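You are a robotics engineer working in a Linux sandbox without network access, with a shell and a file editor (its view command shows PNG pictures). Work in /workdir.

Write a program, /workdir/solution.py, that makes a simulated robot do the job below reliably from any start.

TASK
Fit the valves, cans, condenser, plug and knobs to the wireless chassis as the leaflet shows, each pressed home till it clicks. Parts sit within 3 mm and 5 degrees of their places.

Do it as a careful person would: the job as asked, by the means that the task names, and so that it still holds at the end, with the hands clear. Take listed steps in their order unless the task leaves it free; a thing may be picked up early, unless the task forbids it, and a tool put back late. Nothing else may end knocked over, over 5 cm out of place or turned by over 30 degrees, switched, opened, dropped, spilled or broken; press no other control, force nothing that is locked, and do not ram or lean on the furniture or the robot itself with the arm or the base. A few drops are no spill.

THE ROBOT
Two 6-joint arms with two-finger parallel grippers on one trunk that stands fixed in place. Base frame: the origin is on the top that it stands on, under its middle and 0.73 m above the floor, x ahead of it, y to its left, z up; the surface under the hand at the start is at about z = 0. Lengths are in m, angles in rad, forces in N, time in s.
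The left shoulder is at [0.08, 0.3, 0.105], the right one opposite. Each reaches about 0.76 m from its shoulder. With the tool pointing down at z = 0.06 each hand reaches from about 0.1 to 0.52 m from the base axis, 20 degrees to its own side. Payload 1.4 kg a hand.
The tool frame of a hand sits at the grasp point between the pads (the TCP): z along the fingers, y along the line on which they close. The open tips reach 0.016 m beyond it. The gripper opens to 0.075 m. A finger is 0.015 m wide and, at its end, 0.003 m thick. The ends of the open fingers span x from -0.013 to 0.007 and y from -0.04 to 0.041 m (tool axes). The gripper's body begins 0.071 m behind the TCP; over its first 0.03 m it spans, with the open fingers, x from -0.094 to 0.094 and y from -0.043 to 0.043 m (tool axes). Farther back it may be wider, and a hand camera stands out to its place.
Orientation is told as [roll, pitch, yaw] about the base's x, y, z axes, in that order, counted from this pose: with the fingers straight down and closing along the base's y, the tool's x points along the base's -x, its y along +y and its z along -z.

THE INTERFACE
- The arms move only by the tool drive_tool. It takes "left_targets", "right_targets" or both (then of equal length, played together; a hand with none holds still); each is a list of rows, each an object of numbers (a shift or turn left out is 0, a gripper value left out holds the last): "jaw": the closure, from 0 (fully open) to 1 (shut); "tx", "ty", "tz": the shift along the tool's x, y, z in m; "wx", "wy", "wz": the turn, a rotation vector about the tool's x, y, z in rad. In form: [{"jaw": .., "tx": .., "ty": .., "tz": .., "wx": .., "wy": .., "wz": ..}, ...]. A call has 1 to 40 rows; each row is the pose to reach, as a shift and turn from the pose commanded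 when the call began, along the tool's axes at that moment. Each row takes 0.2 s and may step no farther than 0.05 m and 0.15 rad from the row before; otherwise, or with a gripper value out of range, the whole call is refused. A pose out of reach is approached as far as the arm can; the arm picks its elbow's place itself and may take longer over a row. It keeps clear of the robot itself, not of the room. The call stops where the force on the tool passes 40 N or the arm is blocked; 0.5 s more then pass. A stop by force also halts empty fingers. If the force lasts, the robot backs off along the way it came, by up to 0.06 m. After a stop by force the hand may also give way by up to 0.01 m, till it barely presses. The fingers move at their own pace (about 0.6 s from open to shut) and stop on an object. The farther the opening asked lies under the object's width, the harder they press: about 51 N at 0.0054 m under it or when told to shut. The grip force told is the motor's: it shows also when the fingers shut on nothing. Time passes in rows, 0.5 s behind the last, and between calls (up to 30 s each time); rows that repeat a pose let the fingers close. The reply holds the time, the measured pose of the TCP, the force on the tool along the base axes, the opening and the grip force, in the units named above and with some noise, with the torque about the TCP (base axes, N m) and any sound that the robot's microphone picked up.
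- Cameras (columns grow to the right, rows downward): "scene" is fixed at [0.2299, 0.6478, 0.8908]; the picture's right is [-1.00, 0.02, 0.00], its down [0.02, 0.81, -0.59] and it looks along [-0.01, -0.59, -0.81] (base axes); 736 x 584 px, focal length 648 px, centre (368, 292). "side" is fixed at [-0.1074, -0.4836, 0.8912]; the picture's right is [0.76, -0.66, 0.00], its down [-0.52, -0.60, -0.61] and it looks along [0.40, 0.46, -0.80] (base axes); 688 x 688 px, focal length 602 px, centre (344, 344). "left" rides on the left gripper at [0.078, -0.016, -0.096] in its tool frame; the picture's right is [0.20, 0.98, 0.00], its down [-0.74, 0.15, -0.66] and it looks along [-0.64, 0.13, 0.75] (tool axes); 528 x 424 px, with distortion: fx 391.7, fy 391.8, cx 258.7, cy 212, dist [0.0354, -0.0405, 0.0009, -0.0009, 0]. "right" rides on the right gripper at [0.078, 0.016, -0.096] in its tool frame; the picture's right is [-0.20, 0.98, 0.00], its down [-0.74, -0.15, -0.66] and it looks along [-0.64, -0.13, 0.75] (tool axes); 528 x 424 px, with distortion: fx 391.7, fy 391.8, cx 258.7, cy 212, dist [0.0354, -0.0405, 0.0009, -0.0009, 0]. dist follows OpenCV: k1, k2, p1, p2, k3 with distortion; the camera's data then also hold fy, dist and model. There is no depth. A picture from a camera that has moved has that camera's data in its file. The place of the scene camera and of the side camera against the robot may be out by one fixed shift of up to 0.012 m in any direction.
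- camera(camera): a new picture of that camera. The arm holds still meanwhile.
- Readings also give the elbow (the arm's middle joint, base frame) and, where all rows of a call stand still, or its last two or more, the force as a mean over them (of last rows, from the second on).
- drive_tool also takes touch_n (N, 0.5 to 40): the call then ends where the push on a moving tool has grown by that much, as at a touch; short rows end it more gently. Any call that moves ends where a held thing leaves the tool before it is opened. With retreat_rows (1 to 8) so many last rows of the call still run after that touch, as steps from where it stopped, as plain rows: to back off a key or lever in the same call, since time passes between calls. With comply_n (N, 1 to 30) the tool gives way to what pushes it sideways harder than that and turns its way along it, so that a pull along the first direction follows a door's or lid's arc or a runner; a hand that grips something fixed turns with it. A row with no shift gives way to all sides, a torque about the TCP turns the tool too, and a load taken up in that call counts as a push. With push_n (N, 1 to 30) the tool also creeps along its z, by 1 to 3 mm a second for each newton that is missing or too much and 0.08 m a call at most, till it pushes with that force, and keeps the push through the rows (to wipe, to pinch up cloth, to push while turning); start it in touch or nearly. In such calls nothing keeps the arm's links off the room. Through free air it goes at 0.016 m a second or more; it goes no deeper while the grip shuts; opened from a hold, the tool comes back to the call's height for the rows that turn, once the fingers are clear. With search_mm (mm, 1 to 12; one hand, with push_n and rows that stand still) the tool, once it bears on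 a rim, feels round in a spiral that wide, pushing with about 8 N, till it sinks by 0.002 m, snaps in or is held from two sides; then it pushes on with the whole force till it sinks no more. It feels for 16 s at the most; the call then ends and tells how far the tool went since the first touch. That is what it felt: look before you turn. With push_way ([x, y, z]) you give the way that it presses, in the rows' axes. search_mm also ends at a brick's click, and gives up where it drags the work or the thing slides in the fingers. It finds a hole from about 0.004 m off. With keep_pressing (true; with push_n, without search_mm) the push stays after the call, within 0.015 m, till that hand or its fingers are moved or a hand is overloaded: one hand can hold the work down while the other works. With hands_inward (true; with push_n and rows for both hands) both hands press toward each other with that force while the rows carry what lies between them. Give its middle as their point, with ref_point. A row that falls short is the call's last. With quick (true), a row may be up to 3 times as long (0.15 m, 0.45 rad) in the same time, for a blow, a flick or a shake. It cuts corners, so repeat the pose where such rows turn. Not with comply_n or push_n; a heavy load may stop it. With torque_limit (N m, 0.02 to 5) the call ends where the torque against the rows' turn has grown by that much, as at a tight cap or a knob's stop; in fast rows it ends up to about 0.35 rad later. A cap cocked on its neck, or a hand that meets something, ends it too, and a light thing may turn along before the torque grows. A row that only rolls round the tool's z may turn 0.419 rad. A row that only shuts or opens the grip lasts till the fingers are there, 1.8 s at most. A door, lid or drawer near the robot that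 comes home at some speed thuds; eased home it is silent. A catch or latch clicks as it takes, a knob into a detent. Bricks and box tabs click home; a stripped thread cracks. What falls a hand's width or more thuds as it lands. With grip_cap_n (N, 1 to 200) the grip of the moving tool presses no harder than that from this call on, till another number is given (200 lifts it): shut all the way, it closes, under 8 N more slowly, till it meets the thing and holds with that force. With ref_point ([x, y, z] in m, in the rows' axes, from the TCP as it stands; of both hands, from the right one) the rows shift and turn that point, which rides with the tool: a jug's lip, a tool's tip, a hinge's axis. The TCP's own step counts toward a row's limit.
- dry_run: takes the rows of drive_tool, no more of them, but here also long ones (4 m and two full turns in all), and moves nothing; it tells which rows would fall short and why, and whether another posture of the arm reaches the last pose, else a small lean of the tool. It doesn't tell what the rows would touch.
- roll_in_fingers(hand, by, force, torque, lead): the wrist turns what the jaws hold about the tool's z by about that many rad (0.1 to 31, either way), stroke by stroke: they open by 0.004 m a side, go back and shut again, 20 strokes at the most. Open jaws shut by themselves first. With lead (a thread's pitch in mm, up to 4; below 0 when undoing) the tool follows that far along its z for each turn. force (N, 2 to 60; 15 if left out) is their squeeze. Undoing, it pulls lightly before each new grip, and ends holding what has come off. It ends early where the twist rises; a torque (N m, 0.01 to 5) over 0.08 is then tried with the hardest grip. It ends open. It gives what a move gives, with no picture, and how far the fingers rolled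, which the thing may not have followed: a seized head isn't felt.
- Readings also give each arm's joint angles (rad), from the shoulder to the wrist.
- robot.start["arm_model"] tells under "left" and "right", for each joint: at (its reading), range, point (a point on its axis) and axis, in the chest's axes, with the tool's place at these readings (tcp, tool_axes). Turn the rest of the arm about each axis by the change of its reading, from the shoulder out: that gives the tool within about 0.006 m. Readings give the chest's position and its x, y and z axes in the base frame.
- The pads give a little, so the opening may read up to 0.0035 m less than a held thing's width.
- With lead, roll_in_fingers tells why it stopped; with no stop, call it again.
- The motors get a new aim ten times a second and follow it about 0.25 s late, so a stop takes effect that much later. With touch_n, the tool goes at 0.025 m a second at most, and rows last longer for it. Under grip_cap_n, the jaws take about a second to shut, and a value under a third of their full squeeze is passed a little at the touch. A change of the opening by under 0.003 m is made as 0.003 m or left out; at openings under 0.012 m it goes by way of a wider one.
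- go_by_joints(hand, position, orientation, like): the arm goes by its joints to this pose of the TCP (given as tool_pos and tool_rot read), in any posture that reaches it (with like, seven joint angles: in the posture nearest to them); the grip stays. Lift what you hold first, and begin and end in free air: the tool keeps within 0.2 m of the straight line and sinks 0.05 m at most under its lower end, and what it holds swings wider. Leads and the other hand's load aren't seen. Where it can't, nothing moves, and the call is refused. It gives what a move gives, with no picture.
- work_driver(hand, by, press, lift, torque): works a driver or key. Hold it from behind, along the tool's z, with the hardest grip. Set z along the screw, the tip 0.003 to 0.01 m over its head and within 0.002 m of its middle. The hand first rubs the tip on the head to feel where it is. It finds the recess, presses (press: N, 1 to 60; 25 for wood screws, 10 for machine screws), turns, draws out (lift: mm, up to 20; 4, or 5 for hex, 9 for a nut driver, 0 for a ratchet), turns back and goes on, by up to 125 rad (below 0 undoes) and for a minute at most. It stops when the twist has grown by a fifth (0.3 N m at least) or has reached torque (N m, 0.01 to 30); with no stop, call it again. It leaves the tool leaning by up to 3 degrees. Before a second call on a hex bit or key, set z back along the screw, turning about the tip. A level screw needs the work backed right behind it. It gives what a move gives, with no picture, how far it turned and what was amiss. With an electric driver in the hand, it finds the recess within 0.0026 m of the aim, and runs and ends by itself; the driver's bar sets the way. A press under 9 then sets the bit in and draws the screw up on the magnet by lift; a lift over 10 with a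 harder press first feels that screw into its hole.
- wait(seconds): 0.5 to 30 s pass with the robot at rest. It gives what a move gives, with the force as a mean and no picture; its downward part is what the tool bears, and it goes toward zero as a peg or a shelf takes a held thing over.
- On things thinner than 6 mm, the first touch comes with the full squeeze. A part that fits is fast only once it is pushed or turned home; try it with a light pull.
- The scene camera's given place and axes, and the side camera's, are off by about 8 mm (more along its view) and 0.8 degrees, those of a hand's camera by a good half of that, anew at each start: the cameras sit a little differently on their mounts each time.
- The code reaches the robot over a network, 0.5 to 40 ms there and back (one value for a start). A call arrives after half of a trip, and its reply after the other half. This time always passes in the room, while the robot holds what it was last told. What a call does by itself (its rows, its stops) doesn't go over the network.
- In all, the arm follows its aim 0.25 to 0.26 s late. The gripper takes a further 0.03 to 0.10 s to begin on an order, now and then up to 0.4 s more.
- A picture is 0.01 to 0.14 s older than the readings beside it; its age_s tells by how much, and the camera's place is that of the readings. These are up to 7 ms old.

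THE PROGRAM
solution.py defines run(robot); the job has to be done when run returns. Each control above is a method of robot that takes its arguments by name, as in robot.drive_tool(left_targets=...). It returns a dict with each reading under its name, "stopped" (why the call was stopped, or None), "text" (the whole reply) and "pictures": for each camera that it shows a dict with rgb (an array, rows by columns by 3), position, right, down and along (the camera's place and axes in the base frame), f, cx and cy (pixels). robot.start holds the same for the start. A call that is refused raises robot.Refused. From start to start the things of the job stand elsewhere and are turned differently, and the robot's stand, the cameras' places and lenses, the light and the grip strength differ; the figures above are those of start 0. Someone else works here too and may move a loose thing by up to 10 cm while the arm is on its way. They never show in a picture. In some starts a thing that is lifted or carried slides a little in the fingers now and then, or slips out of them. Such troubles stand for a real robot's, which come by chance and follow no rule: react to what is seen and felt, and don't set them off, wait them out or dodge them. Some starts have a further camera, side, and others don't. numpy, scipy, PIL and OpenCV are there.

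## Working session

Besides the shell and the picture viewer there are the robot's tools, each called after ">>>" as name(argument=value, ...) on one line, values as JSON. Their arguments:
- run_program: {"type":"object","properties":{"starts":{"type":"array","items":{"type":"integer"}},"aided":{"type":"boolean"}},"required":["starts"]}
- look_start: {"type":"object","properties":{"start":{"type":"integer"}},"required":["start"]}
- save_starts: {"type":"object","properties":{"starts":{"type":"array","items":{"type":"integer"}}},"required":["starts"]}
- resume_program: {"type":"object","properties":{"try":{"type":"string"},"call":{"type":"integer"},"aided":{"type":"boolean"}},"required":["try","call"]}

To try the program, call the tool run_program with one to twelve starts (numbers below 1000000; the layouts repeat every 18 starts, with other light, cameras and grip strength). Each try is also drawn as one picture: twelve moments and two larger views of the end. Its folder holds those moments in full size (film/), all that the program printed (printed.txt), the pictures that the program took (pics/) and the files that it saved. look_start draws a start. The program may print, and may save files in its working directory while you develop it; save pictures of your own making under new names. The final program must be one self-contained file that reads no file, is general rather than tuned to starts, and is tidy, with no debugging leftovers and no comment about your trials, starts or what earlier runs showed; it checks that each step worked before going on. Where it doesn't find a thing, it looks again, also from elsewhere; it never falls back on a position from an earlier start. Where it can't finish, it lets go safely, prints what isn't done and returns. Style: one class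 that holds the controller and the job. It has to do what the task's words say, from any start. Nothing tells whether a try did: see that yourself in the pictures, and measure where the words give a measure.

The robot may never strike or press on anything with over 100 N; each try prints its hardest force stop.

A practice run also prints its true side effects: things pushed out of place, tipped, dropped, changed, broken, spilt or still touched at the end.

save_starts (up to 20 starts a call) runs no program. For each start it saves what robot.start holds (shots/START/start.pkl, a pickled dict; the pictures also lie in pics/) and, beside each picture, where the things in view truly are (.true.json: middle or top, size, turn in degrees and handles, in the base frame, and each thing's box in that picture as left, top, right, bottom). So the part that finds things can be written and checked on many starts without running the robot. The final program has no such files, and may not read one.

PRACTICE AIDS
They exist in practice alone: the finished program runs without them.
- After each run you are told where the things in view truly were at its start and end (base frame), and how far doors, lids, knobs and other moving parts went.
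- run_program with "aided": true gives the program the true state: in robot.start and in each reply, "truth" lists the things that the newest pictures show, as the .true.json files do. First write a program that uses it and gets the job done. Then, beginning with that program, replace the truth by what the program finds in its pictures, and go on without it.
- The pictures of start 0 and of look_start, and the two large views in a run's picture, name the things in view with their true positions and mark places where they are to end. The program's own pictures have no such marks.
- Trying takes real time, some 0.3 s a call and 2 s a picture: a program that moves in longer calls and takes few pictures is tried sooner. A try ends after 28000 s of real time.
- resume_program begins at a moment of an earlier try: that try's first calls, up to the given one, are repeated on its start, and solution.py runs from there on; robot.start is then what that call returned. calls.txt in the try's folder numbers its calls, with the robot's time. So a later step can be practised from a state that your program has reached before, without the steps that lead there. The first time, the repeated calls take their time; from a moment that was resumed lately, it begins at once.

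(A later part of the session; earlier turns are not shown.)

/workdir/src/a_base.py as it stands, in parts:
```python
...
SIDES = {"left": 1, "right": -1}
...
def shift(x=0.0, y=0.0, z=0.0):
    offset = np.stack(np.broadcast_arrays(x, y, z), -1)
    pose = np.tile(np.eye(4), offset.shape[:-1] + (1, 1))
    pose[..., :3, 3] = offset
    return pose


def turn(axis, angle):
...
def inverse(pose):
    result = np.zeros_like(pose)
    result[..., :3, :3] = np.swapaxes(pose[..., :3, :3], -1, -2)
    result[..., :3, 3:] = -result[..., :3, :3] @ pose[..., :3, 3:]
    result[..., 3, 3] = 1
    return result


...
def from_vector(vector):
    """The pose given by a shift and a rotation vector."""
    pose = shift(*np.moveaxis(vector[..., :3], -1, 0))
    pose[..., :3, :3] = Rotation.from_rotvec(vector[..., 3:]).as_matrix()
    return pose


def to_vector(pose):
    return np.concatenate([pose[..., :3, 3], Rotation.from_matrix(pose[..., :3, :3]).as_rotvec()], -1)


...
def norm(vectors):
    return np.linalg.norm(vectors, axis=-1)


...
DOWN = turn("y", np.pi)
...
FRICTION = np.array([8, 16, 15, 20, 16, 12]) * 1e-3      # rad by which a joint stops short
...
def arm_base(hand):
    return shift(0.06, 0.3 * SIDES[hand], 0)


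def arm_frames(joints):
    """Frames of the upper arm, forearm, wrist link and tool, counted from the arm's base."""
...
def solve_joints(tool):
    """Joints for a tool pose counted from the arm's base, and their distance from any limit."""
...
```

```bash
cd /workdir && cat kin.py rec.py devlib.py tools_m.py vis0.py && cat tmp/cal.py
```

```text
import numpy as np
from scipy.spatial.transform import Rotation as Rot
R0=np.diag([-1.,1.,-1.])
def rpy2R(rpy): return Rot.from_euler('xyz',rpy).as_matrix()@R0
def R2rpy(R): return Rot.from_matrix(R@R0.T).as_euler('xyz')
SIDE={'left':1,'right':-1}
L1,L2,A2,L3,L4,OFF=0.264,np.hypot(0.245,0.06),np.arctan2(0.06,0.245),0.0741,0.1662,0.044
LO=np.array([-2.5,-1.53,0.035,-1.536,-1.536,-2.059]);HI=np.array([2.5,2.059,3.054,1.536,1.536,2.059])
def canon(h,j):
    s=SIDE[h]; return np.array([-s*j[0],j[1],j[3],j[4],s*(j[5]-np.pi/2),-s*j[6]])
def rx(a):
    c,s=np.cos(a),np.sin(a);o=np.zeros_like(c);l=o+1
    return np.stack([l,o,o,o,c,-s,o,s,c],-1).reshape(np.shape(a)+(3,3))
def ry(a):
    c,s=np.cos(a),np.sin(a);o=np.zeros_like(c);l=o+1
    return np.stack([c,o,s,o,l,o,-s,o,c],-1).reshape(np.shape(a)+(3,3))
def rz(a):
    c,s=np.cos(a),np.sin(a);o=np.zeros_like(c);l=o+1
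    return np.stack([c,-s,o,s,c,o,o,o,l],-1).reshape(np.shape(a)+(3,3))
def fk(h,q,full=False):
    q=np.asarray(q,float); a,b,c,d,e,f=np.moveaxis(q,-1,0)
    def pt(r,z): return np.stack([0.06+r*np.cos(a),0.3*SIDE[h]+r*np.sin(a),z],-1)
    r1,z1=0.02+L1*np.sin(b),0.105+L1*np.cos(b)
    r2,z2=r1+L2*np.sin(b+c-A2),z1+L2*np.cos(b+c-A2)
    r3,z3=r2+L3*np.sin(b+c+d),z2+L3*np.cos(b+c+d)
    R=rz(a)@ry(b+c+d-np.pi)@rx(e)@R0@rz(f)
    C=pt(r3,z3); p=C+L4*R[...,2]+OFF*R[...,0]
    return (p,R,pt(r1,z1),pt(r2,z2),C) if full else (p,R)
def ik(h,p,R):
    C=p-L4*R[...,2]-OFF*R[...,0]-np.array([0.06,0.3*SIDE[h],0])
    a=np.arctan2(C[...,1],C[...,0]); M=rz(-a)@R; z=M[...,2]
    e=np.arcsin(np.clip(z[...,1],-1,1)); th=np.pi+np.arctan2(-z[...,0],-z[...,2])
    N=np.swapaxes(ry(th-np.pi)@rx(e)@R0,-1,-2)@M; f=np.arctan2(N[...,1,0],N[...,0,0])
    r=np.hypot(C[...,0],C[...,1])-L3*np.sin(th)-0.02; zz=C[...,2]-L3*np.cos(th)-0.105
    k=(r*r+zz*zz-L1*L1-L2*L2)/(2*L1*L2); g=np.arccos(np.clip(k,-1,1))
    b=np.arctan2(r,zz)-np.arctan2(L2*np.sin(g),L1+L2*np.cos(g)); c=g+A2
    q=np.stack([a,b,c,th-b-c,e,f],-1)
    m=np.minimum(np.minimum(q-LO,HI-q).min(-1),np.where(k<1,g-0.1,-(k-1)-0.1))
    return q,m
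def cam_in_tool(h):
    s=SIDE[h]
    Rc=np.array([[0.2*s,0.98,0],[-0.74,0.15*s,-0.66],[-0.64,0.13*s,0.75]]).T
    return np.array([0.078,-0.016*s,-0.096]),Rot.from_matrix(Rc).as_matrix()
import os,json,time,pickle
class Rec:
    def __init__(s,robot):
        s.robot=robot; s.LOG=[]; s.cmd={}; s.last=robot.start; s.n=0
        s.keep('start',robot.start)
    def keep(s,kind,r,**kw):
        d={k:v for k,v in r.items() if k not in('pictures',)}
        if r.get('pictures'): d['pictures']={c:{k:v for k,v in p.items() if k!='rgb'} for c,p in r['pictures'].items()}
        if 'time_s' in r: s.last=r
        s.LOG.append((kind,kw,d))
    def q(s,h): return canon(h,s.last[h+'_joint angles'])
    def go(s,h,p,R):
        r=s.robot.go_by_joints(hand=h,position=list(map(float,p)),orientation=list(map(float,R2rpy(R))))
        s.cmd[h]=(np.array(p,float),R); s.keep('go',r,h=h,cmd=s.cmd[h]); return r
    def rows(s,h,poses,jaw=None,**kw):
        p0,Rc=s.cmd[h]; rows=[]
        for p,R in poses:
            rows.append(dict(zip(['tx','ty','tz','wx','wy','wz'],map(float,np.r_[Rc.T@(p-p0),Rot.from_matrix(Rc.T@R).as_rotvec()]))))
            if jaw is not None: rows[-1]['jaw']=jaw
        r=s.robot.drive_tool(**{h+'_targets':rows},**kw); s.cmd[h]=poses[-1]; s.keep('drive',r,h=h,cmd=s.cmd[h],kw=kw); return r
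    def goq(s,h,q,hold=2,jaw=None):
        q0=ik(h,*s.cmd[h])[0]
        for n in range(2,200):
            P,R=fk(h,q0+(q-q0)*np.linspace(0,1,n)[:,None])
            if np.linalg.norm(np.diff(P,axis=0),axis=1).max()<0.04 and Rot.from_matrix(np.swapaxes(R[:-1],1,2)@R[1:]).magnitude().max()<0.13: break
        poses=list(zip(P,R))[1:]+[(P[-1],R[-1])]*hold
        while poses:
            r=s.rows(h,poses[:18],jaw); poses=poses[18:]
            if r['stopped']: print('STOP',r['stopped'])
        return r
    def line(s,h,p,R,step=0.02,hold=0,jaw=None,**kw):
        p0,R0_=s.cmd[h]; w=Rot.from_matrix(R0_.T@R).as_rotvec()
        n=int(max(1,np.ceil(max(np.linalg.norm(p-p0)/step,np.linalg.norm(w)/0.12))))
        poses=[(p0+(p-p0)*k/n,R0_@Rot.from_rotvec(w*k/n).as_matrix()) for k in range(1,n+1)]
        return s.rows(h,poses+[poses[-1]]*hold,jaw,**kw)
    def cam(s,c):
        r=s.robot.camera(camera=c); s.keep('cam',r,c=c,q={h:s.q(h) for h in SIDE},op={h:s.last[h+'_opening'] for h in SIDE}); return r
    def save(s): pickle.dump(s.LOG,open('log.pkl','wb'))
import sys,glob,json,pickle,os
import numpy as np, cv2
from kin import *
from tools_m import montage
np.set_printoptions(precision=4,suppress=True,linewidth=200)
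def load_pic(f):
    m=json.load(open(f[:-4]+'.json')); im=cv2.imread(f)
    K=np.array([[m['f'],0,m['cx']],[0,m.get('fy',m['f']),m['cy']],[0,0,1]])
    if 'dist' in m: im=cv2.undistort(im,K,np.array(m['dist']))
    R=Rot.from_matrix(np.array([m['right'],m['down'],m['along']]).T).as_matrix()
    return dict(im=im,K=K,R=R,p=np.array(m['position']),f=f)
def proj(v,X):
    Y=(X-v['p'])@v['R']; return Y[...,:2]/Y[...,2:]*[v['K'][0,0],v['K'][1,1]]+v['K'][:2,2]
def load_run(d):
    L=pickle.load(open(d+'/log.pkl','rb')); F=sorted(f for f in glob.glob(d+'/pics/*.png') if not os.path.basename(f).startswith('000'))
    out=[];k=0;last=None;prev=[]
    for kind,kw,r in L:
        if kind=='cam':
            v=load_pic(F[k]); k+=1; assert kw['c'] in v['f']; v.update(c=kw['c'],q=kw['q'],op=kw['op'],truth=r.get('truth'),last=last,prev=prev[-3:]); out.append(v)
        else: last=r; prev=prev+[(kw,r)]
    return out
import cv2, numpy as np, sys, os
def montage(files, cols, out, scale=1.0, labels=None):
    ims=[]
    for i,f in enumerate(files):
        im=cv2.imread(f) if isinstance(f,str) else f.copy()
        if scale!=1: im=cv2.resize(im,None,fx=scale,fy=scale,interpolation=cv2.INTER_AREA if scale<1 else cv2.INTER_CUBIC)
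        if labels: cv2.putText(im,str(labels[i]),(4,18),cv2.FONT_HERSHEY_SIMPLEX,0.6,(0,255,255),2)
        ims.append(im)
    h=max(i.shape[0] for i in ims); w=max(i.shape[1] for i in ims)
    rows=(len(ims)+cols-1)//cols
    M=np.zeros((rows*h,cols*w,3),np.uint8)
    for k,im in enumerate(ims):
        M[(k//cols)*h:(k//cols)*h+im.shape[0],(k%cols)*w:(k%cols)*w+im.shape[1]]=im
    cv2.imwrite(out,M)
from devlib import *
from scipy.spatial import ConvexHull
def turned(profile,at=(0,0),n=32):
    a=np.arange(n)*2*np.pi/n
    return np.concatenate([np.c_[at[0]+r*np.cos(a),at[1]+r*np.sin(a),np.full(n,z)] for r,z in profile])
def block(c,size):
    return np.array(c)+np.array([[x,y,z] for x in(-.5,.5) for y in(-.5,.5) for z in(-.5,.5)])*size
def planes(P):
    e=ConvexHull(P).equations; return e[np.unique(np.round(e*[50,50,50,5000]),axis=0,return_index=True)[1]]
def circle(r,z,at=(0,0),n=40):
    a=np.arange(n)*2*np.pi/n
    return np.c_[at[0]+r*np.cos(a),at[1]+r*np.sin(a),np.full(n,z),-np.sin(a),np.cos(a),0*a]
def seg(a,b,n):
    a,b=np.array(a,float),np.array(b,float); t=(np.arange(n)[:,None]+0.8)/(n+0.6)
    return np.c_[a+(b-a)*t,np.tile((b-a)/np.linalg.norm(b-a),(n,1))]
def rect(c,size,z,n=(12,3)):
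    x0,y0=np.array(c)-np.array(size)/2; x1,y1=np.array(c)+np.array(size)/2
    return np.vstack([seg((x0,y0,z),(x1,y0,z),n[0]),seg((x1,y0,z),(x1,y1,z),n[1]),seg((x1,y1,z),(x0,y1,z),n[0]),seg((x0,y1,z),(x0,y0,z),n[1])])
def prep(v):
    g=np.sqrt(v['im'].astype(np.float32)/255+0.01); v['g']=cv2.GaussianBlur(g,(0,0),0.6)
def samples(v,T,pieces,lines,step=3.0):
    """returns per sample: index description so that geometry can be re-evaluated"""
    R,t=T; ia=[];ib=[];w=[];N=[];off=0;who=[]
    for k,P in enumerate(pieces):
        X=P@R.T+t; 
        if ((X-v['p'])@v['R'][:,2]).min()>0.02:
            u=proj(v,X); h=cv2.convexHull(u.astype(np.float32),returnPoints=False)[:,0]
            e=u[np.roll(h,-1)]-u[h]; L=np.linalg.norm(e,axis=1)+1e-9; cum=np.r_[0,np.cumsum(L)]
            s=np.arange(0.5,cum[-1],step); i=np.searchsorted(cum,s)-1
            ia.append(h[i]+off); ib.append(np.roll(h,-1)[i]+off); w.append((s-cum[i])/L[i]); N.append(np.c_[e[i,1],-e[i,0]]/L[i,None]); who.append(np.full(len(i),k))
        off+=len(P)
    if len(lines):
        X=lines[:,:3]@R.T+t; ok=np.flatnonzero((X-v['p'])@v['R'][:,2]>0.02)
        e=proj(v,X[ok]+1e-4*lines[ok,3:]@R.T)-proj(v,X[ok]); e/=np.linalg.norm(e,axis=1)[:,None]+1e-12
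        ia.append(ok+off); ib.append(ok+off); w.append(0.0*ok); N.append(np.c_[e[:,1],-e[:,0]]); who.append(np.full(len(ok),-1))
    return [np.concatenate(a) for a in (ia,ib,w,N,who)]
def allpts(pieces,lines): return np.vstack(list(pieces)+([lines[:,:3]] if len(lines) else []))
def hidden(X,o,PL,eps=0.0004):
    hid=np.zeros(len(X),bool); D=o-X
    for E in PL:
        a=X@E[:,:3].T+E[:,3]+eps; b=D@E[:,:3].T
        with np.errstate(all='ignore'): t=-a/b
        t0=np.where(b<0,t,0).max(1); t1=np.where(b>0,t,1).min(1)
        hid|=np.maximum(t0,0)<np.minimum(t1,1)
    return hid
def profiles(v,u,n,L):
    s=np.arange(-L-1,L+1.01,0.5); tg=np.c_[-n[:,1],n[:,0]]; acc=0
    for k in(-1.2,0,1.2):
        m=(u[:,None]+s[None,:,None]*n[:,None]+k*tg[:,None]).astype(np.float32)
        acc=acc+cv2.remap(v['g'],m[...,0],m[...,1],cv2.INTER_LINEAR,borderMode=cv2.BORDER_REPLICATE)
    d=np.linalg.norm(acc[:,3:]-acc[:,:-3],axis=2)/4.5; s=(s[3:]+s[:-3])/2
    a,b,c=d[:,:-2],d[:,1:-1],d[:,2:]; pk=(b>a)&(b>=c)
    pos=s[1:-1]+0.25*(a-c)/np.minimum(a-2*b+c,-1e-9)
    return np.where(pk,pos,0),np.where(pk,b*b/(b*b+0.02**2)*(b>0.006),0)
def assign(pos,st,shift,sig):
    w=st*np.exp(-0.5*((pos-shift[:,None])/sig)**2); W=w.sum(1)
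    return (w*pos).sum(1)/(W+1e-12),W/(W+0.25)
def orient_maps(v,blur=2.0):
    gx=cv2.Sobel(v['g'],-1,1,0)/8; gy=cv2.Sobel(v['g'],-1,0,1)/8
    a,b,c=(gx*gx).sum(2),(gx*gy).sum(2),(gy*gy).sum(2); m=a+c+0.015**2
    return cv2.GaussianBlur(np.dstack([(a-c)/m,2*b/m]),(0,0),blur)
def coarse(v,u,n,rng=50,angles=np.radians(np.arange(-6,7,2)),scales=(1,)):
    M=orient_maps(v); M=np.pad(M,((200,200),(200,200),(0,0))); best=(-1e9,)
    if len(u)>500: i=np.linspace(0,len(u)-1,500).astype(int); u,n=u[i],n[i]
    c=v['K'][:2,2]
    for an in angles:
      for sc in scales:
        Q=np.array([[np.cos(an),-np.sin(an)],[np.sin(an),np.cos(an)]]); uu=np.round((u-c)@Q.T*sc+c).astype(int)+200; nn=n@Q.T
        S=0
        for (x,y),(a,b) in zip(uu,nn): S=S+M[y-rng:y+rng+1:2,x-rng:x+rng+1:2]@np.array([a*a-b*b,2*a*b],np.float32)
        j,i=np.unravel_index(S.argmax(),S.shape)
        if S[j,i]>best[0]: best=(S[j,i],an,2*i-rng,2*j-rng,sc)
    return best
def camjac(v,X,n):
    """d(n.u)/d(camera shift, turn in camera axes)"""
    Y=(X-v['p'])@v['R']; f=v['K'][0,0]
    g=f/Y[:,2:]*np.c_[n,-(n*Y[:,:2]).sum(1)/Y[:,2]]
    return np.c_[-g,np.cross(g,Y)],g@v['R'].T
def movecam(v,d):
    v['p']=v['p']+v['R']@d[:3]; v['R']=v['R']@Rot.from_rotvec(d[3:]).as_matrix()
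def draw(v,u,w=None,scale=2):
    im=cv2.resize(v['im'],None,fx=scale,fy=scale,interpolation=cv2.INTER_CUBIC)
    for k,p in enumerate(u):
        c=(0,255,0) if w is None or w[k]>0.5 else (0,0,255)
        cv2.circle(im,tuple(np.round(((p+0.5)*scale-0.5)*4).astype(int)),3,c,-1,cv2.LINE_AA,2)
    return im
import sys; sys.path.insert(0,'/workdir')
from vis0 import *
from scipy.optimize import least_squares
def tool(h,x,Q):
    P,R=fk(h,Q+x[:6]); Rb=Rot.from_rotvec(x[15:18]).as_matrix(); b=np.array([0.06,0.3*SIDE[h],0]); return (P-b)@Rb.T+b+x[12:15],Rb@R
def camp(h,x,Q):
    t,Rc=cam_in_tool(h); P,R=tool(h,x,Q); return P+R@(t+x[6:9]),R@Rc@Rot.from_rotvec(x[9:12]).as_matrix()
def qof(h,r): return ik(h,np.array(r[h+'_tool_pos']),rpy2R(r[h+'_tool_rot']))[0]
def calib(V):
  X={}
  for h in SIDE:
    W=[v for v in V if v['c']==h]; Q=np.array([qof(h,v['last']) for v in W])
    def res(x):
        P,R=camp(h,x,Q); Rv=np.array([v['R'] for v in W]); e=np.c_[np.array([v['p']+v['R'][:,2]*0.15 for v in W])-P-R[:,:,2]*0.15,Rot.from_matrix(Rv@np.swapaxes(R,1,2)).as_rotvec()]
        return np.r_[(e/([0.0006]*3+[0.0025]*3)).ravel(),x/np.repeat([0.03,0.03,0.004,0.006,0.01,0.02],3)]
    X[h]=least_squares(res,np.zeros(18)).x
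  return X
if __name__=='__main__':
    p,V=pickle.load(open('tmp/ba.pkl','rb')); X=calib(V); print(X); pickle.dump(X,open('tmp/X5.pkl','wb'))
    A=load_run('runs/005_start0'); ims=[]
    for n,ax,c in [(142,1,None),(154,1,None),(137,0,0),(150,0,0)]:
        v=[v for v in A if f'/{n:03d}_' in v['f']][0]; v['p'],v['R']=camp('left',X['left'],qof('left',v['last']))
        P,R=tool('right',X['right'],qof('right',v['last'])); o=R.T@(v['p']-P); print(n,o)
        if c is None: c=np.sign(o[1])*(v['op']['right']/2+0.005)
        a,z=np.meshgrid(np.arange(-0.14,0.11,0.0005) if ax==1 else np.arange(-0.1,0.1,0.0005),np.arange(-0.29,0.03,0.0005))
        Y=np.stack([a,a*0+c,z] if ax==1 else [a*0+c,a,z],-1); u=proj(v,Y@R.T+P).astype(np.float32)
        im=cv2.remap(v['im'],u[...,0],u[...,1],cv2.INTER_CUBIC); im=(255*(im/255.)**0.55).astype(np.uint8); im=cv2.resize(im,None,fx=1.5,fy=1.5)
        for k in range(-14,12,2):
            x=int((k/100-a[0,0])/0.0005*1.5); cv2.line(im,(x,0),(x,1000),(0,255,255) if k==0 else (255,200,0),1) if k%4==0 else None; cv2.putText(im,str(k),(x,12),0,0.4,(0,255,0))
        for k in range(-28,4,4):
            y=int((k/100+0.29)/0.0005*1.5); cv2.line(im,(0,y),(1000,y),(0,255,255) if k==0 else (255,200,0),1); cv2.putText(im,str(k),(0,y),0,0.5,(0,255,0))
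        ims.append(im)
    cv2.imwrite('tmp/m0.png',np.hstack([ims[1],ims[2][:,40:-40],ims[3][:,60:-60]]))
```

View /workdir/start0/pics/000_scene.png

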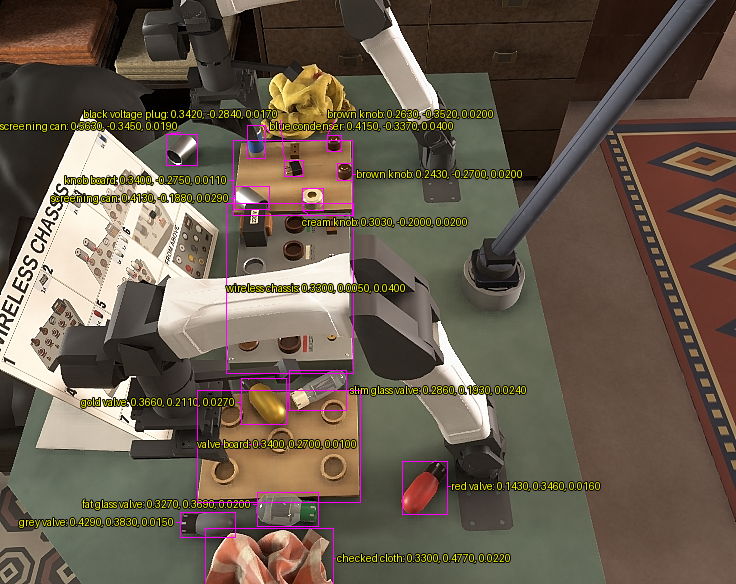

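```bash
cd /workdir && cat solution.py | tail -40 && ls runs/* | head -60 && python3 -c "
import pickle
s=pickle.load(open('shots/0/start.pkl','rb'))
print([k for k in s])
import json
print(json.dumps(json.load(open('shots/0/pics/000_scene.true.json')))[:3000])
"
```

```text
            P,R=fk(h,q0+(q-q0)*np.linspace(0,1,n)[:,None])
            if np.linalg.norm(np.diff(P,axis=0),axis=1).max()<0.04 and Rot.from_matrix(np.swapaxes(R[:-1],1,2)@R[1:]).magnitude().max()<0.13: break
        poses=list(zip(P,R))[1:]+[(P[-1],R[-1])]*hold
        while poses:
            r=s.rows(h,poses[:18],jaw); poses=poses[18:]
            if r['stopped']: print('STOP',r['stopped'])
        return r
    def line(s,h,p,R,step=0.02,hold=0,jaw=None,**kw):
        p0,R0_=s.cmd[h]; w=Rot.from_matrix(R0_.T@R).as_rotvec()
        n=int(max(1,np.ceil(max(np.linalg.norm(p-p0)/step,np.linalg.norm(w)/0.12))))
        poses=[(p0+(p-p0)*k/n,R0_@Rot.from_rotvec(w*k/n).as_matrix()) for k in range(1,n+1)]
        return s.rows(h,poses+[poses[-1]]*hold,jaw,**kw)
    def cam(s,c):
        r=s.robot.camera(camera=c); s.keep('cam',r,c=c,q={h:s.q(h) for h in SIDE},op={h:s.last[h+'_opening'] for h in SIDE}); return r
    def save(s): pickle.dump(s.LOG,open('log.pkl','wb'))
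def run(robot):
    S=Rec(robot); rng=np.random.default_rng(1)
    park={h:np.array([0.3*SIDE[h],-0.2,1.4,1.3,0,0]) for h in SIDE}
    for h in SIDE: S.go(h,np.array([0.33,0.3*SIDE[h],0.22]),rpy2R([0,-0.4,0])); S.goq(h,park[h])
    body=np.array([[x,y,z] for x in(-0.094,0.094) for y in (-.045,.045) for z in(-0.06,-0.12)]+[[0,y,0.016] for y in (-.04,.04)]+[[-0.12,0,-0.2]])
    def ok(h,q):
        p,R=fk(h,q); B=p[...,None,:]+body@np.swapaxes(R,-1,-2)
        return (B[...,2].min(-1)>0.085)&(np.where(B[...,1]>-0.2,B[...,0]-0.55*B[...,2],0).max(-1)<0.44)&(np.hypot(B[...,0]-0.06,B[...,1]-0.3*SIDE[h]).min(-1)>0.09)&((B[...,1]*SIDE[h]).min(-1)>-0.2)
    for h in SIDE:
        t,Rc=cam_in_tool(h)
        Q=rng.uniform([-1.3,-0.7,0.5,0.2,-1.3,-2.0],[1.3,1.3,2.6,1.48,1.3,2.0],(500000,6))
        p,R=fk(h,Q); cp=p+R@t; d=(R@Rc)@np.array([0,-0.25,1]); k=(0.02-cp[:,2])/d[:,2]; hit=cp+k[:,None]*d
        q=park[h]
        for th in robot.start['truth']:
            c=th['centre']
            if c[1]*SIDE[h]<0.1 or 'size' not in th or 'board' in th['name']: continue
            good=(k>0.1)&(k<0.24)&(np.hypot(hit[:,0]-c[0],hit[:,1]-c[1])<0.02)&(d[:,2]<-0.5)
            QQ=Q[good]; QQ=QQ[ok(h,QQ)]; n=0
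            for qq in QQ:
                if np.abs(qq-q).max()<2.5 and ok(h,q+(qq-q)*np.linspace(0,1,15)[:,None]).all():
                    S.goq(h,qq,hold=3); S.cam(h); S.LOG[-1][1]['aim']=th; q=qq; n+=1
                    if n>=3: break
            print(th['name'],len(QQ),n)
        S.goq(h,np.array([q[0],-0.2,1.3,1.2,0,0])); S.goq(h,park[h])
    S.save()
runs/002_start3:
pics

runs/003_start0:
calls.txt
film
film.png
pics
printed.txt
solution.py

runs/004_start0:
calls.txt
film
film.png
log.pkl
pics
printed.txt
solution.py

runs/005_start0:
calls.txt
film
film.png
log.pkl
pics
printed.txt
solution.py

runs/006_start0:
calls.txt
film
film.png
log.pkl
pics
printed.txt
solution.py
['stopped', 'text', 'time_s', 'left_tool_pos', 'left_tool_rot', 'left_force', 'left_wrist_torque', 'left_opening', 'left_finger_force', 'left_joint angles', 'left_elbow', 'right_tool_pos', 'right_tool_rot', 'right_force', 'right_wrist_torque', 'right_opening', 'right_finger_force', 'right_joint angles', 'right_elbow', 'chest position', 'chest axes', 'pictures', 'arm_model']
{"time_s": 0.0, "things": [{"name": "wireless chassis", "centre": [0.33, 0.005, 0.04], "size": [0.3, 0.19, 0.08], "yaw": -90.0, "tilt": 0, "foot_top_z": [0.0, 0.08], "box": [226, 203, 353, 373]}, {"name": "red valve", "centre": [0.143, 0.346, 0.016], "size": [0.032, 0.032, 0.078], "yaw": 139.0, "tilt": 90, "foot_top_z": [-0.006, 0.038], "box": [402, 461, 447, 514]}, {"name": "gold valve", "centre": [0.366, 0.211, 0.027], "size": [0.034, 0.034, 0.086], "yaw": 35.0, "tilt": 90, "foot_top_z": [0.01, 0.044], "box": [241, 378, 286, 424]}, {"name": "grey valve", "centre": [0.429, 0.383, 0.015], "size": [0.03, 0.03, 0.068], "yaw": 86.0, "tilt": 90, "foot_top_z": [-0.004, 0.033], "box": [180, 512, 235, 537]}, {"name": "slim glass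 valve", "centre": [0.286, 0.193, 0.024], "size": [0.029, 0.029, 0.088], "yaw": 128.0, "tilt": 92, "foot_top_z": [0.006, 0.043], "box": [289, 370, 346, 410]}, {"name": "fat glass valve", "centre": [0.327, 0.369, 0.02], "size": [0.04, 0.04, 0.08], "yaw": 83.0, "tilt": 90, "foot_top_z": [-0.003, 0.042], "box": [257, 492, 318, 526]}, {"name": "screening can", "centre": [0.413, -0.188, 0.029], "size": [0.038, 0.038, 0.052], "yaw": 137.0, "tilt": 90, "foot_top_z": [0.01, 0.048], "box": [235, 186, 269, 209]}, {"name": "screening can", "centre": [0.563, -0.345, 0.019], "size": [0.038, 0.038, 0.052], "yaw": 152.0, "tilt": 90, "foot_top_z": [-0.007, 0.045], "box": [166, 134, 197, 165]}, {"name": "blue condenser", "centre": [0.415, -0.337, 0.04], "size": [0.03, 0.03, 0.06], "yaw": -90.0, "tilt": 0, "foot_top_z": [0.01, 0.07], "box": [247, 125, 265, 158]}, {"name": "brown knob", "centre": [0.263, -0.352, 0.02], "size": [0.027, 0.027, 0.02], "yaw": 45.0, "tilt": 0, "foot_top_z": [0.01, 0.03], "box": [327, 135, 341, 151]}, {"name": "cream knob", "centre": [0.303, -0.2, 0.02], "size": [0.038, 0.038, 0.02], "yaw": -92.0, "tilt": 0, "foot_top_z": [0.01, 0.03], "box": [302, 188, 323, 210]}, {"name": "brown knob", "centre": [0.243, -0.27, 0.02], "size": [0.027, 0.027, 0.02], "yaw": -9.0, "tilt": 0, "foot_top_z": [0.01, 0.03], "box": [337, 163, 352, 180]}, {"name": "black voltage plug", "centre": [0.342, -0.284, 0.017], "size": [0.028, 0.014, 0.03], "yaw": -73.0, "tilt": 90, "foot_top_z": [0.01, 0.024], "box": [284, 160, 303, 176]}, {"name": "valve board", "centre": [0.34, 0.27, 0.01], "size": [0.16, 0.22, 0.019], "yaw": -90.0, "tilt": 0, "foot_top_z": [0.0, 0.019], "box": [197, 390, 360, 502]}, {"name": "knob board", "centre": [0.34, -0.275, 0.011], "size": [0.19, 0.22, 0.021], "yaw": -90.0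, "tilt": 0, "foot_top_z": [0.0, 0.021], "box": [233, 140, 352, 215]}, {"name": "checked cloth", "centre": [0.33, 0.477, 0.022], "corners": [[0.429, 0.46, 0.005], [0.278, 0.594, 0.028], [0.192, 0.529, 0.001], [0.297, 0.388, 0.001]], "top_z": 0.068, "own_corners": [[0.297, 0.388, 0.001], [0.413, 0.452, 0.001], [0.427, 0.48, 0.001], [0.192, 0.529, 0.001]], "lies_open": 0.28, "box": [205, 528, 333, 584]}]}
```

```bash
cd /workdir && python3 - <<'E'
import pickle,numpy as np
np.set_printoptions(precision=4,suppress=True,linewidth=200)
s=pickle.load(open('shots/0/start.pkl','rb'))
for k in s:
    if k not in('pictures','arm_model','text'): print(k,s[k])
print({k:v for k,v in s['pictures']['left'].items() if k!='rgb'})
print(pickle.load(open('tmp/X5.pkl','rb')))
L=pickle.load(open('runs/004_start0/log.pkl','rb'))
print(L[5][2]['text'])
E
```

```text
stopped None
time_s 0.0
left_tool_pos [0.3975, 0.2936, 0.117]
left_tool_rot [-0.012, 0.004, 0.002]
left_force [0.3, -0.1, 0.1]
left_wrist_torque [0.01, -0.03, -0.01]
left_opening 0.075
left_finger_force 0.0
left_joint angles [0.01, 0.431, 0.0, 1.33, 1.384, 1.557, 0.012]
left_elbow [0.19, 0.2989, 0.3451]
right_tool_pos [0.3994, -0.2941, 0.1246]
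right_tool_rot [0.01, 0.007, -0.006]
right_force [-0.3, 0.5, -0.3]
right_wrist_torque [0.01, 0.03, -0.01]
right_opening 0.075
right_finger_force 0.0
right_joint angles [0.01, 0.445, 0.0, 1.283, 1.421, 1.56, 0.016]
right_elbow [0.1931, -0.2991, 0.3428]
chest position [-0.0001, -0.0001, 0.105]
chest axes [[1.0, 0.0, 0.0], [0.0, 1.0, 0.0], [0.0, 0.0, 1.0]]
{'position': array([0.3192, 0.2782, 0.2133]), 'right': array([-0.2049,  0.9788, -0.0109]), 'down': array([0.7412, 0.1624, 0.6513]), 'along': array([ 0.6393,  0.1254, -0.7587]), 'f': 391.7, 'cx': 258.7, 'cy': 212.0, 'fy': 391.8, 'dist': array([ 0.0354, -0.0405,  0.0009, -0.0009,  0.    ]), 'model': 'radial', 'age_s': 0.125}
{'left': array([-0.0021,  0.0072, -0.0028, -0.0151,  0.0199, -0.002 ,  0.0029,  0.0001, -0.0088,  0.0039, -0.0042, -0.004 , -0.003 , -0.002 , -0.0057,  0.006 , -0.0229, -0.0009]), 'right': array([ 0.0006, -0.0013,  0.0038,  0.0482, -0.0016,  0.0191,  0.0066,  0.0035, -0.0043, -0.0036, -0.0028, -0.0024,  0.0125, -0.0016, -0.0048, -0.0078, -0.0108,  0.0003])}
time_s: 5.2
left_tool_pos: [0.3181, 0.2004, 0.2046]
left_tool_rot: [-0.007, -0.354, -0.309]
left_force: [1.1, -0.9, 2.4]
left_mean force: [0.93, 0.33, 2.85]
left_wrist_torque: [-0.01, 0.06, -0.06]
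left_opening: 0.075
left_finger_force: 0.1
left_joint angles: [0.368, -0.098, 0.0, 1.597, 1.288, 1.585, 0.056]
left_elbow: [0.0551, 0.3022, 0.3681]
right_tool_pos: [0.3459, -0.3488, 0.2541]
right_tool_rot: [-0.005, -0.499, -0.007]
right_force: [0.4, 0.9, 1.7]
right_mean force: [0.01, 1.14, 2.02]
right_wrist_torque: [0.0, 0.08, -0.05]
right_opening: 0.075
right_finger_force: 0.0
right_joint angles: [-0.192, -0.106, 0.0, 1.428, 1.328, 1.487, -0.162]
right_elbow: [0.0522, -0.298, 0.3681]
chest position: [-0.0001, -0.0001, 0.105]
chest axes: [[1.0, 0.0, 0.0], [0.0, 1.0, 0.0], [0.0, 0.0, 1.0]]
```

```bash
mkdir -p /workdir/lab && cd /workdir && cat > lab/lab.py <<'E'

import pickle
np.set_printoptions(precision=4, suppress=True, linewidth=200)
X5 = {'left': np.array([-0.0021,  0.0072, -0.0028, -0.0151,  0.0199, -0.002 ,  0.0029,  0.0001, -0.0088,  0.0039, -0.0042, -0.004 , -0.003 , -0.002 , -0.0057,  0.006 , -0.0229, -0.0009]), 'right': np.array([ 0.0006, -0.0013,  0.0038,  0.0482, -0.0016,  0.0191,  0.0066,  0.0035, -0.0043, -0.0036, -0.0028, -0.0024,  0.0125, -0.0016, -0.0048, -0.0078, -0.0108,  0.0003])}
CH0 = shift(0.33, 0.005, 0) @ turn("z", -np.pi / 2)
class Lab:
    def __init__(s, robot):
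        s.robot = robot; s.LOG = []; s.q = {}; s.aim = {}; s.T = {}
        s.note(robot.start)
        s.truth = robot.start.get('truth')
    def note(s, r):
        s.last = r
        for h in SIDES:
            pose = shift(*r[h + "_tool_pos"]); pose[:3, :3] = Rotation.from_euler("xyz", r[h + "_tool_rot"]).as_matrix() @ DOWN[:3, :3]
            s.q[h] = solve_joints(inverse(arm_base(h)) @ pose)[0]
            s.aim.setdefault(h, s.q[h])
        s.LOG.append((dict(s.aim), dict(s.q), {k: v for k, v in r.items() if k != 'pictures'}))
    def base(s, h): return arm_base(h) @ from_vector(X5[h][12:18])
    def tool(s, h, q=None): return s.base(h) @ arm_frames((s.q[h] if q is None else q) + X5[h][:6])[3]
    def ik(s, h, pose):
        q, m = solve_joints(inverse(s.base(h)) @ pose)
        assert np.all(m > 0), (q, m)
        return q - X5[h][:6]
    def go(s, h, q):
        T = arm_base(h) @ arm_frames(q)[3]
        r = s.robot.go_by_joints(hand=h, position=T[:3, 3].tolist(), orientation=Rotation.from_matrix(T[:3, :3] @ DOWN[:3, :3].T).as_euler('xyz').tolist())
        s.aim[h] = q; s.note(r); return r
    def rows(s, h, Q, jaw=None, **kw):
        V = to_vector(inverse(arm_frames(s.aim[h])[3]) @ arm_frames(np.array(Q))[3])
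        rows = [dict(zip(['tx', 'ty', 'tz', 'wx', 'wy', 'wz'], map(float, v))) for v in V]
        if jaw is not None:
            for r in rows: r['jaw'] = jaw
        r = s.robot.drive_tool(**{h + '_targets': rows}, **kw); s.aim[h] = np.array(Q[-1]); s.note(r)
        if r['stopped']: print('STOP', h, r['stopped'])
        for line in r['text'].split('\n'):
            if not line.startswith(('left_', 'right_', 'time_s', 'chest')) and line.strip(): print('   TEXT', line)
        return r
    def goq(s, h, q, jaw=None, hold=0, speed=1, **kw):
        q0 = s.aim[h]
        for n in range(2, 300):
            Q = q0 + (q - q0) * np.linspace(0, 1, n)[:, None]; T = arm_frames(Q)[3]; d = to_vector(inverse(T[:-1]) @ T[1:])
            if norm(d[:, :3]).max() < 0.04 * speed and norm(d[:, 3:]).max() < 0.13 * speed: break
        Q = list(Q[1:]) + [q] * hold
        while Q:
            r = s.rows(h, Q[:18], jaw, **kw); Q = Q[18:]
        return r
    def line(s, h, pose, step=0.01, jaw=None, **kw):
        T0 = s.tool(h); v = to_vector(inverse(T0) @ pose); n = int(max(1, np.ceil(max(norm(v[:3]) / step, norm(v[3:]) / 0.08))))
        Q = s.ik(h, T0 @ from_vector(v * np.linspace(0, 1, n + 1)[:, None]))
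        Q = Q[1:] + FRICTION * np.clip(np.diff(Q, axis=0) / 0.002, -1, 1)
        return s.rows(h, Q, jaw, **kw)
    def dither(s, h, q, amps):
        return s.rows(h, [q + FRICTION * a * (-1) ** k for k, a in enumerate(amps)] + [q])
    def settle(s, h, q, n=4, tol=0.0015, log=False):
        for i in range(n):
            e = q - s.q[h]
            if np.abs(e).max() < tol: break
            s.rows(h, [np.where(np.abs(e) > tol, q + FRICTION * np.sign(e), s.q[h])] * 2)
            if log: print('   settle', (q - s.q[h]) * 1000)
    def jaw(s, h, jaw, **kw): return s.rows(h, [s.aim[h]] * 3, jaw, **kw)
    def cam(s, c):
        r = s.robot.camera(camera=c); s.truth = r.get('truth'); return r
    def where(s, name, near):
        c = [t for t in s.truth or [] if name in t['name']]
        return min(c, key=lambda t: norm(np.array(t['centre']) - near)) if c else None
    def show(s, h, tag=''):
        r = s.last
        print(tag, 't', r['time_s'], 'tcp', s.tool(h)[:3, 3] * 1000, 'F', r[h + '_force'], r.get(h + '_mean force'), 'open', r[h + '_opening'], r[h + '_finger_force'], 'aim-q', ((s.aim[h] - s.q[h]) * 1000).round())
    def save(s): pickle.dump(s.LOG, open('log.pkl', 'wb'))
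def down_pose(h, p, lean=0.25, roll=0.0):
    az = np.arctan2(p[1] - 0.3 * SIDES[h], p[0] - 0.06)
    return shift(*p) @ turn('z', az + roll) @ turn('y', -lean) @ DOWN
PARK = {h: np.array([0.3 * SIDES[h], -0.2, 1.4, 1.3, 0, 0]) for h in SIDES}
E
cat > lab/t1.py <<'E'
def run(robot):
    S = Lab(robot); rng = np.random.default_rng(0)
    try:
        for h in SIDES: S.go(h, S.ik(h, down_pose(h, [0.33, 0.3 * SIDES[h], 0.22], 0.4))); S.goq(h, PARK[h])
        h = 'right'
        for name, f in [('dither slow', lambda q: S.dither(h, q, np.linspace(1.6, 0.6, 16))),
                        ('dither dbl', lambda q: S.rows(h, [q + FRICTION * a * (-1) ** k for k, a in enumerate(np.linspace(1.6, 0.6, 12)) for _ in range(2)] + [q])),
                        ('dither big', lambda q: S.dither(h, q, np.linspace(2.5, 0.6, 24))),
                        ('settle', lambda q: S.settle(h, q, 4, log=True))]:
            print(name)
            for i in range(6):
                q = S.ik(h, down_pose(h, [rng.uniform(0.25, 0.38), rng.uniform(-0.2, 0.0), rng.uniform(0.14, 0.17)], 0.35, rng.uniform(-0.6, 0.6)))
                S.goq(h, q); e0 = (q - S.q[h]) * 1000; f(q)
                print(e0.round(), ((q - S.q[h]) * 1000).round(1), (S.tool(h)[:3, 3] - S.tool(h, q)[:3, 3]) * 1000)
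    finally: S.save()
E
cat src/a_base.py lab/lab.py lab/t1.py > solution.py
```

```text
(no output)
```

>>> run_program(starts=[0], aided=true)

```text
start 0: the program crashed; ended at 7 s after 6 calls; force stops 0; side effects: none; picture: runs/007_start0/film.png
truly, at the start (base frame, m): wireless chassis middle [0.33, 0.005, 0.04], turned -90.0 degrees; red valve middle [0.143, 0.346, 0.016], turned 139.0 degrees; gold valve middle [0.366, 0.211, 0.027], turned 35.0 degrees; grey valve middle [0.429, 0.383, 0.015], turned 86.0 degrees; slim glass valve middle [0.286, 0.193, 0.024], turned 128.0 degrees; fat glass valve middle [0.327, 0.369, 0.02], turned 83.0 degrees; screening can middle [0.413, -0.188, 0.029], turned 137.0 degrees; screening can middle [0.563, -0.345, 0.019], turned 152.0 degrees; blue condenser middle [0.415, -0.337, 0.04], turned -90.0 degrees; brown knob middle [0.263, -0.352, 0.02], turned 45.0 degrees; cream knob middle [0.303, -0.2, 0.02], turned -92.0 degrees; brown knob middle [0.243, -0.27, 0.02], turned -9.0 degrees; black voltage plug middle [0.342, -0.284, 0.017], turned -73.0 degrees; valve board middle [0.34, 0.27, 0.01], turned -90.0 degrees; knob board middle [0.34, -0.275, 0.011], turned -90.0 degrees; checked cloth middle [0.33, 0.477, 0.022], its own corners [[0.297, 0.388, 0.001], [0.413, 0.452, 0.001], [0.427, 0.48, 0.001], [0.192, 0.529, 0.001]], 28% lying open
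truly, at the end (base frame, m): wireless chassis middle [0.33, 0.005, 0.04], turned -90.0 degrees; red valve middle [0.143, 0.346, 0.016], turned 139.0 degrees; gold valve middle [0.366, 0.211, 0.027], turned 35.0 degrees; grey valve middle [0.429, 0.383, 0.015], turned 86.0 degrees; slim glass valve middle [0.286, 0.193, 0.024], turned 128.0 degrees; fat glass valve middle [0.327, 0.369, 0.02], turned 83.0 degrees; screening can middle [0.413, -0.188, 0.029], turned 137.0 degrees; screening can middle [0.563, -0.345, 0.019], turned 152.0 degrees; blue condenser middle [0.415, -0.337, 0.04], turned -90.0 degrees; brown knob middle [0.263, -0.352, 0.02], turned 45.0 degrees; cream knob middle [0.303, -0.2, 0.02], turned -92.0 degrees; brown knob middle [0.243, -0.27, 0.02], turned -9.0 degrees; black voltage plug middle [0.342, -0.284, 0.017], turned -73.0 degrees; knob board middle [0.34, -0.275, 0.011], turned -90.0 degrees; checked cloth middle [0.33, 0.477, 0.022], its own corners [[0.297, 0.388, 0.001], [0.413, 0.452, 0.001], [0.427, 0.48, 0.001], [0.192, 0.529, 0.001]], 28% lying open; valve board middle [0.34, 0.27, 0.01], turned -90.0 degrees
   TEXT left joints allow a turn about the tool's z of: [2.094, -2.094]
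   TEXT right joints allow a turn about the tool's z of: [2.094, -2.094]
dither slow
   TEXT right joints allow a turn about the tool's z of: [1.396, -2.793]
Traceback (most recent call last):
  File "solution.py", line 392, in run
    S.goq(h, q); e0 = (q - S.q[h]) * 1000; f(q)
                                           ~^^^
  File "solution.py", line 385, in <lambda>
    for name, f in [('dither slow', lambda q: S.dither(h, q, np.linspace(1.6, 0.6, 16))),
                                              ~~~~~~~~^^^^^^^^^^^^^^^^^^^^^^^^^^^^^^^^^
  File "solution.py", line 359, in dither
    return s.rows(h, [q + FRICTION * a * (-1) ** k for k, a in enumerate(amps)] + [q])
           ~~~~~~^^^^^^^^^^^^^^^^^^^^^^^^^^^^^^^^^^^^^^^^^^^^^^^^^^^^^^^^^^^^^^^^^^^^^
  File "solution.py", line 339, in rows
    r = s.robot.drive_tool(**{h + '_targets': rows}, **kw); s.aim[h] = np.array(Q[-1]); s.note(r)
Refused: row 2 steps farther than a row can; nothing moved
```

```bash
cd /workdir && sed -i 's/q + FRICTION \* a \* (-1) \*\* k/q + SG * FRICTION * a * (-1) ** k/' lab/lab.py lab/t1.py && sed -i 's/^class Lab:/SG = np.array([1, 1, -1, 1, 1, 1])\nclass Lab:/; s/if not line.startswith((.left_., .right_., .time_s., .chest.))/if not line.startswith(("left", "right", "time_s", "chest"))/' lab/lab.py && sed -i 's/linspace(2.5, 0.6, 24)/linspace(2.0, 0.7, 30)/' lab/t1.py && cat src/a_base.py lab/lab.py lab/t1.py > solution.py; grep -n startswith lab/lab.py
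```

```text
37:            if not line.startswith(("left", "right", "time_s", "chest")) and line.strip(): print('   TEXT', line)
```

>>> run_program(starts=[0], aided=true)

```text
start 0: the program ran to its end; ended at 157 s after 70 calls; force stops 0; side effects: none; picture: runs/008_start0/film.png
truly, at the start (base frame, m): wireless chassis middle [0.33, 0.005, 0.04], turned -90.0 degrees; red valve middle [0.143, 0.346, 0.016], turned 139.0 degrees; gold valve middle [0.366, 0.211, 0.027], turned 35.0 degrees; grey valve middle [0.429, 0.383, 0.015], turned 86.0 degrees; slim glass valve middle [0.286, 0.193, 0.024], turned 128.0 degrees; fat glass valve middle [0.327, 0.369, 0.02], turned 83.0 degrees; screening can middle [0.413, -0.188, 0.029], turned 137.0 degrees; screening can middle [0.563, -0.345, 0.019], turned 152.0 degrees; blue condenser middle [0.415, -0.337, 0.04], turned -90.0 degrees; brown knob middle [0.263, -0.352, 0.02], turned 45.0 degrees; cream knob middle [0.303, -0.2, 0.02], turned -92.0 degrees; brown knob middle [0.243, -0.27, 0.02], turned -9.0 degrees; black voltage plug middle [0.342, -0.284, 0.017], turned -73.0 degrees; valve board middle [0.34, 0.27, 0.01], turned -90.0 degrees; knob board middle [0.34, -0.275, 0.011], turned -90.0 degrees; checked cloth middle [0.33, 0.477, 0.022], its own corners [[0.297, 0.388, 0.001], [0.413, 0.452, 0.001], [0.427, 0.48, 0.001], [0.192, 0.529, 0.001]], 28% lying open
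truly, at the end (base frame, m): wireless chassis middle [0.33, 0.005, 0.04], turned -90.0 degrees; red valve middle [0.143, 0.346, 0.016], turned 139.0 degrees; gold valve middle [0.366, 0.211, 0.027], turned 35.0 degrees; grey valve middle [0.429, 0.383, 0.015], turned 86.0 degrees; slim glass valve middle [0.286, 0.193, 0.024], turned 128.0 degrees; fat glass valve middle [0.327, 0.369, 0.02], turned 83.0 degrees; screening can middle [0.413, -0.188, 0.029], turned 137.0 degrees; screening can middle [0.563, -0.345, 0.019], turned 152.0 degrees; blue condenser middle [0.415, -0.337, 0.04], turned -90.0 degrees; brown knob middle [0.263, -0.352, 0.02], turned 45.0 degrees; cream knob middle [0.303, -0.2, 0.02], turned -92.0 degrees; brown knob middle [0.243, -0.27, 0.02], turned -9.0 degrees; black voltage plug middle [0.342, -0.284, 0.017], turned -73.0 degrees; checked cloth middle [0.33, 0.477, 0.022], its own corners [[0.297, 0.388, 0.001], [0.413, 0.452, 0.001], [0.427, 0.48, 0.001], [0.192, 0.529, 0.001]], 28% lying open; valve board middle [0.34, 0.27, 0.01], turned -90.0 degrees; knob board middle [0.34, -0.275, 0.011], turned -90.0 degrees
 -0.1  -0.4  -1.1   4.7] [ 0.3374  0.3568 -3.4529]
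[ -3. -15.  12. -14. -10.  21.] [ -0.7 -10.2   4.3  -5.6   0.8   0.1] [ 0.0378  0.0724 -1.9643]
[  8.  11. -15.  17. -20.  18.] [ 0.8 -1.7 -2.1 -1.  -1.6  3.3] [-0.3303 -0.616  -1.2095]
[-14. -20.  17. -22.  28. -64.] [-1.4 -6.   2.9 -2.2  1.7 -6.4] [ 0.1077  0.4798 -0.7592]
[  9.  14. -15.  17.  16. -31.] [ 2.9 -3.6  3.8 -4.2  1.1 -2.5] [ 0.6828 -0.768  -0.1394]
[ -6. -19.  16.  18.   1.   7.] [ 1.5 -5.4  1.1  1.6 -1.5  4.6] [ 1.0705  0.1584 -0.9031]
settle
   settle [-2.4322 -1.6236  3.2906 -0.3837  5.3152 -0.6899]
   settle [ 3.5506 -1.9579  3.9252  0.2169 -4.6374 -0.684 ]
   settle [-2.8365 -2.1061  0.3269 -0.9335  5.1101 -1.2146]
   settle [ 3.6402 -0.8748 -1.4028  0.4075 -4.4224  0.1681]
[  9.  11. -17. -12. -28.  48.] [ 3.6 -0.9 -1.4  0.4 -4.4  0.2] [ 0.415  -0.5142 -0.6883]
   settle [-0.1203  0.0557 -2.4634 -5.0117 -3.8143 -2.9305]
   settle [-1.6302 -1.1302  7.7524 -2.4468  4.0068  1.445 ]
   settle [ 0.0966 -1.3558  6.6521  3.283  -5.0916  2.1928]
   settle [-0.3749 -1.1105  5.5715 -9.274   3.5019  1.5094]
[ -8.  26. -23.  41.   8. -22.] [-0.4 -1.1  5.6 -9.3  3.5  1.5] [-0.397  -1.1979  0.7985]
   settle [-1.1242 -3.5215  1.0213 -2.7174 -5.2554 -1.7834]
   settle [-2.2252 -2.9732  2.9674  3.0102  2.749  -1.1513]
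   settle [-2.1163 -3.6529  2.7175 -9.8658 -2.8981 -1.9358]
   settle [ 0.1447 -3.8978  2.9612 -6.3179  7.0182 -1.2216]
[ -7. -13.  11. -26.  23. -37.] [ 0.1 -3.9  3.  -6.3  7.  -1.2] [ 0.0899 -1.366  -0.6713]
   settle [-2.164   0.3655 -5.5938 -7.584  -1.8444  0.2949]
   settle [ 5.4229  0.0102 -4.4016 -0.8309  3.1463  1.2147]
   settle [-1.5422  1.0352 -4.5761  0.2372 -3.6786  0.7974]
   settle [ 4.0347  0.4246 -1.9798 -1.2697  7.2877  1.3465]
[  7.  -4. -22.  19.  14. -29.] [ 4.   0.4 -2.  -1.3  7.3  1.3] [ 1.4112 -2.3285 -0.5044]
   settle [-3.6936  2.7347 -4.3339 -4.718   0.4092 -2.6677]
   settle [ 2.7933  1.1626 -4.1996 -0.3675 -2.8693  4.4983]
   settle [-2.9999  2.3799 -1.7243  1.3368  5.714   0.8589]
   settle [ 4.0757  1.1885 -1.2476  0.6841 -9.7313  2.879 ]
[  5. -13.  14.  16.  13. -19.] [ 4.1  1.2 -1.2  0.7 -9.7  2.9] [-0.238   0.1009  0.1209]
   settle [ -0.6095   4.8995 -10.8898  -0.4438   8.2348  -1.4757]
   settle [ 1.4678  2.7708 -7.8146 -1.7645 -6.0212 -0.549 ]
   settle [ 3.5019  1.0674 -5.4857  3.5317  3.5693  0.1674]
   settle [-1.9591  1.6688 -3.5066 -3.8385 -4.1613 -1.1682]
[  6.  22. -29.   9.  -9.  10.] [-2.   1.7 -3.5 -3.8 -4.2 -1.2] [-2.1522 -0.6612 -0.5852]
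```

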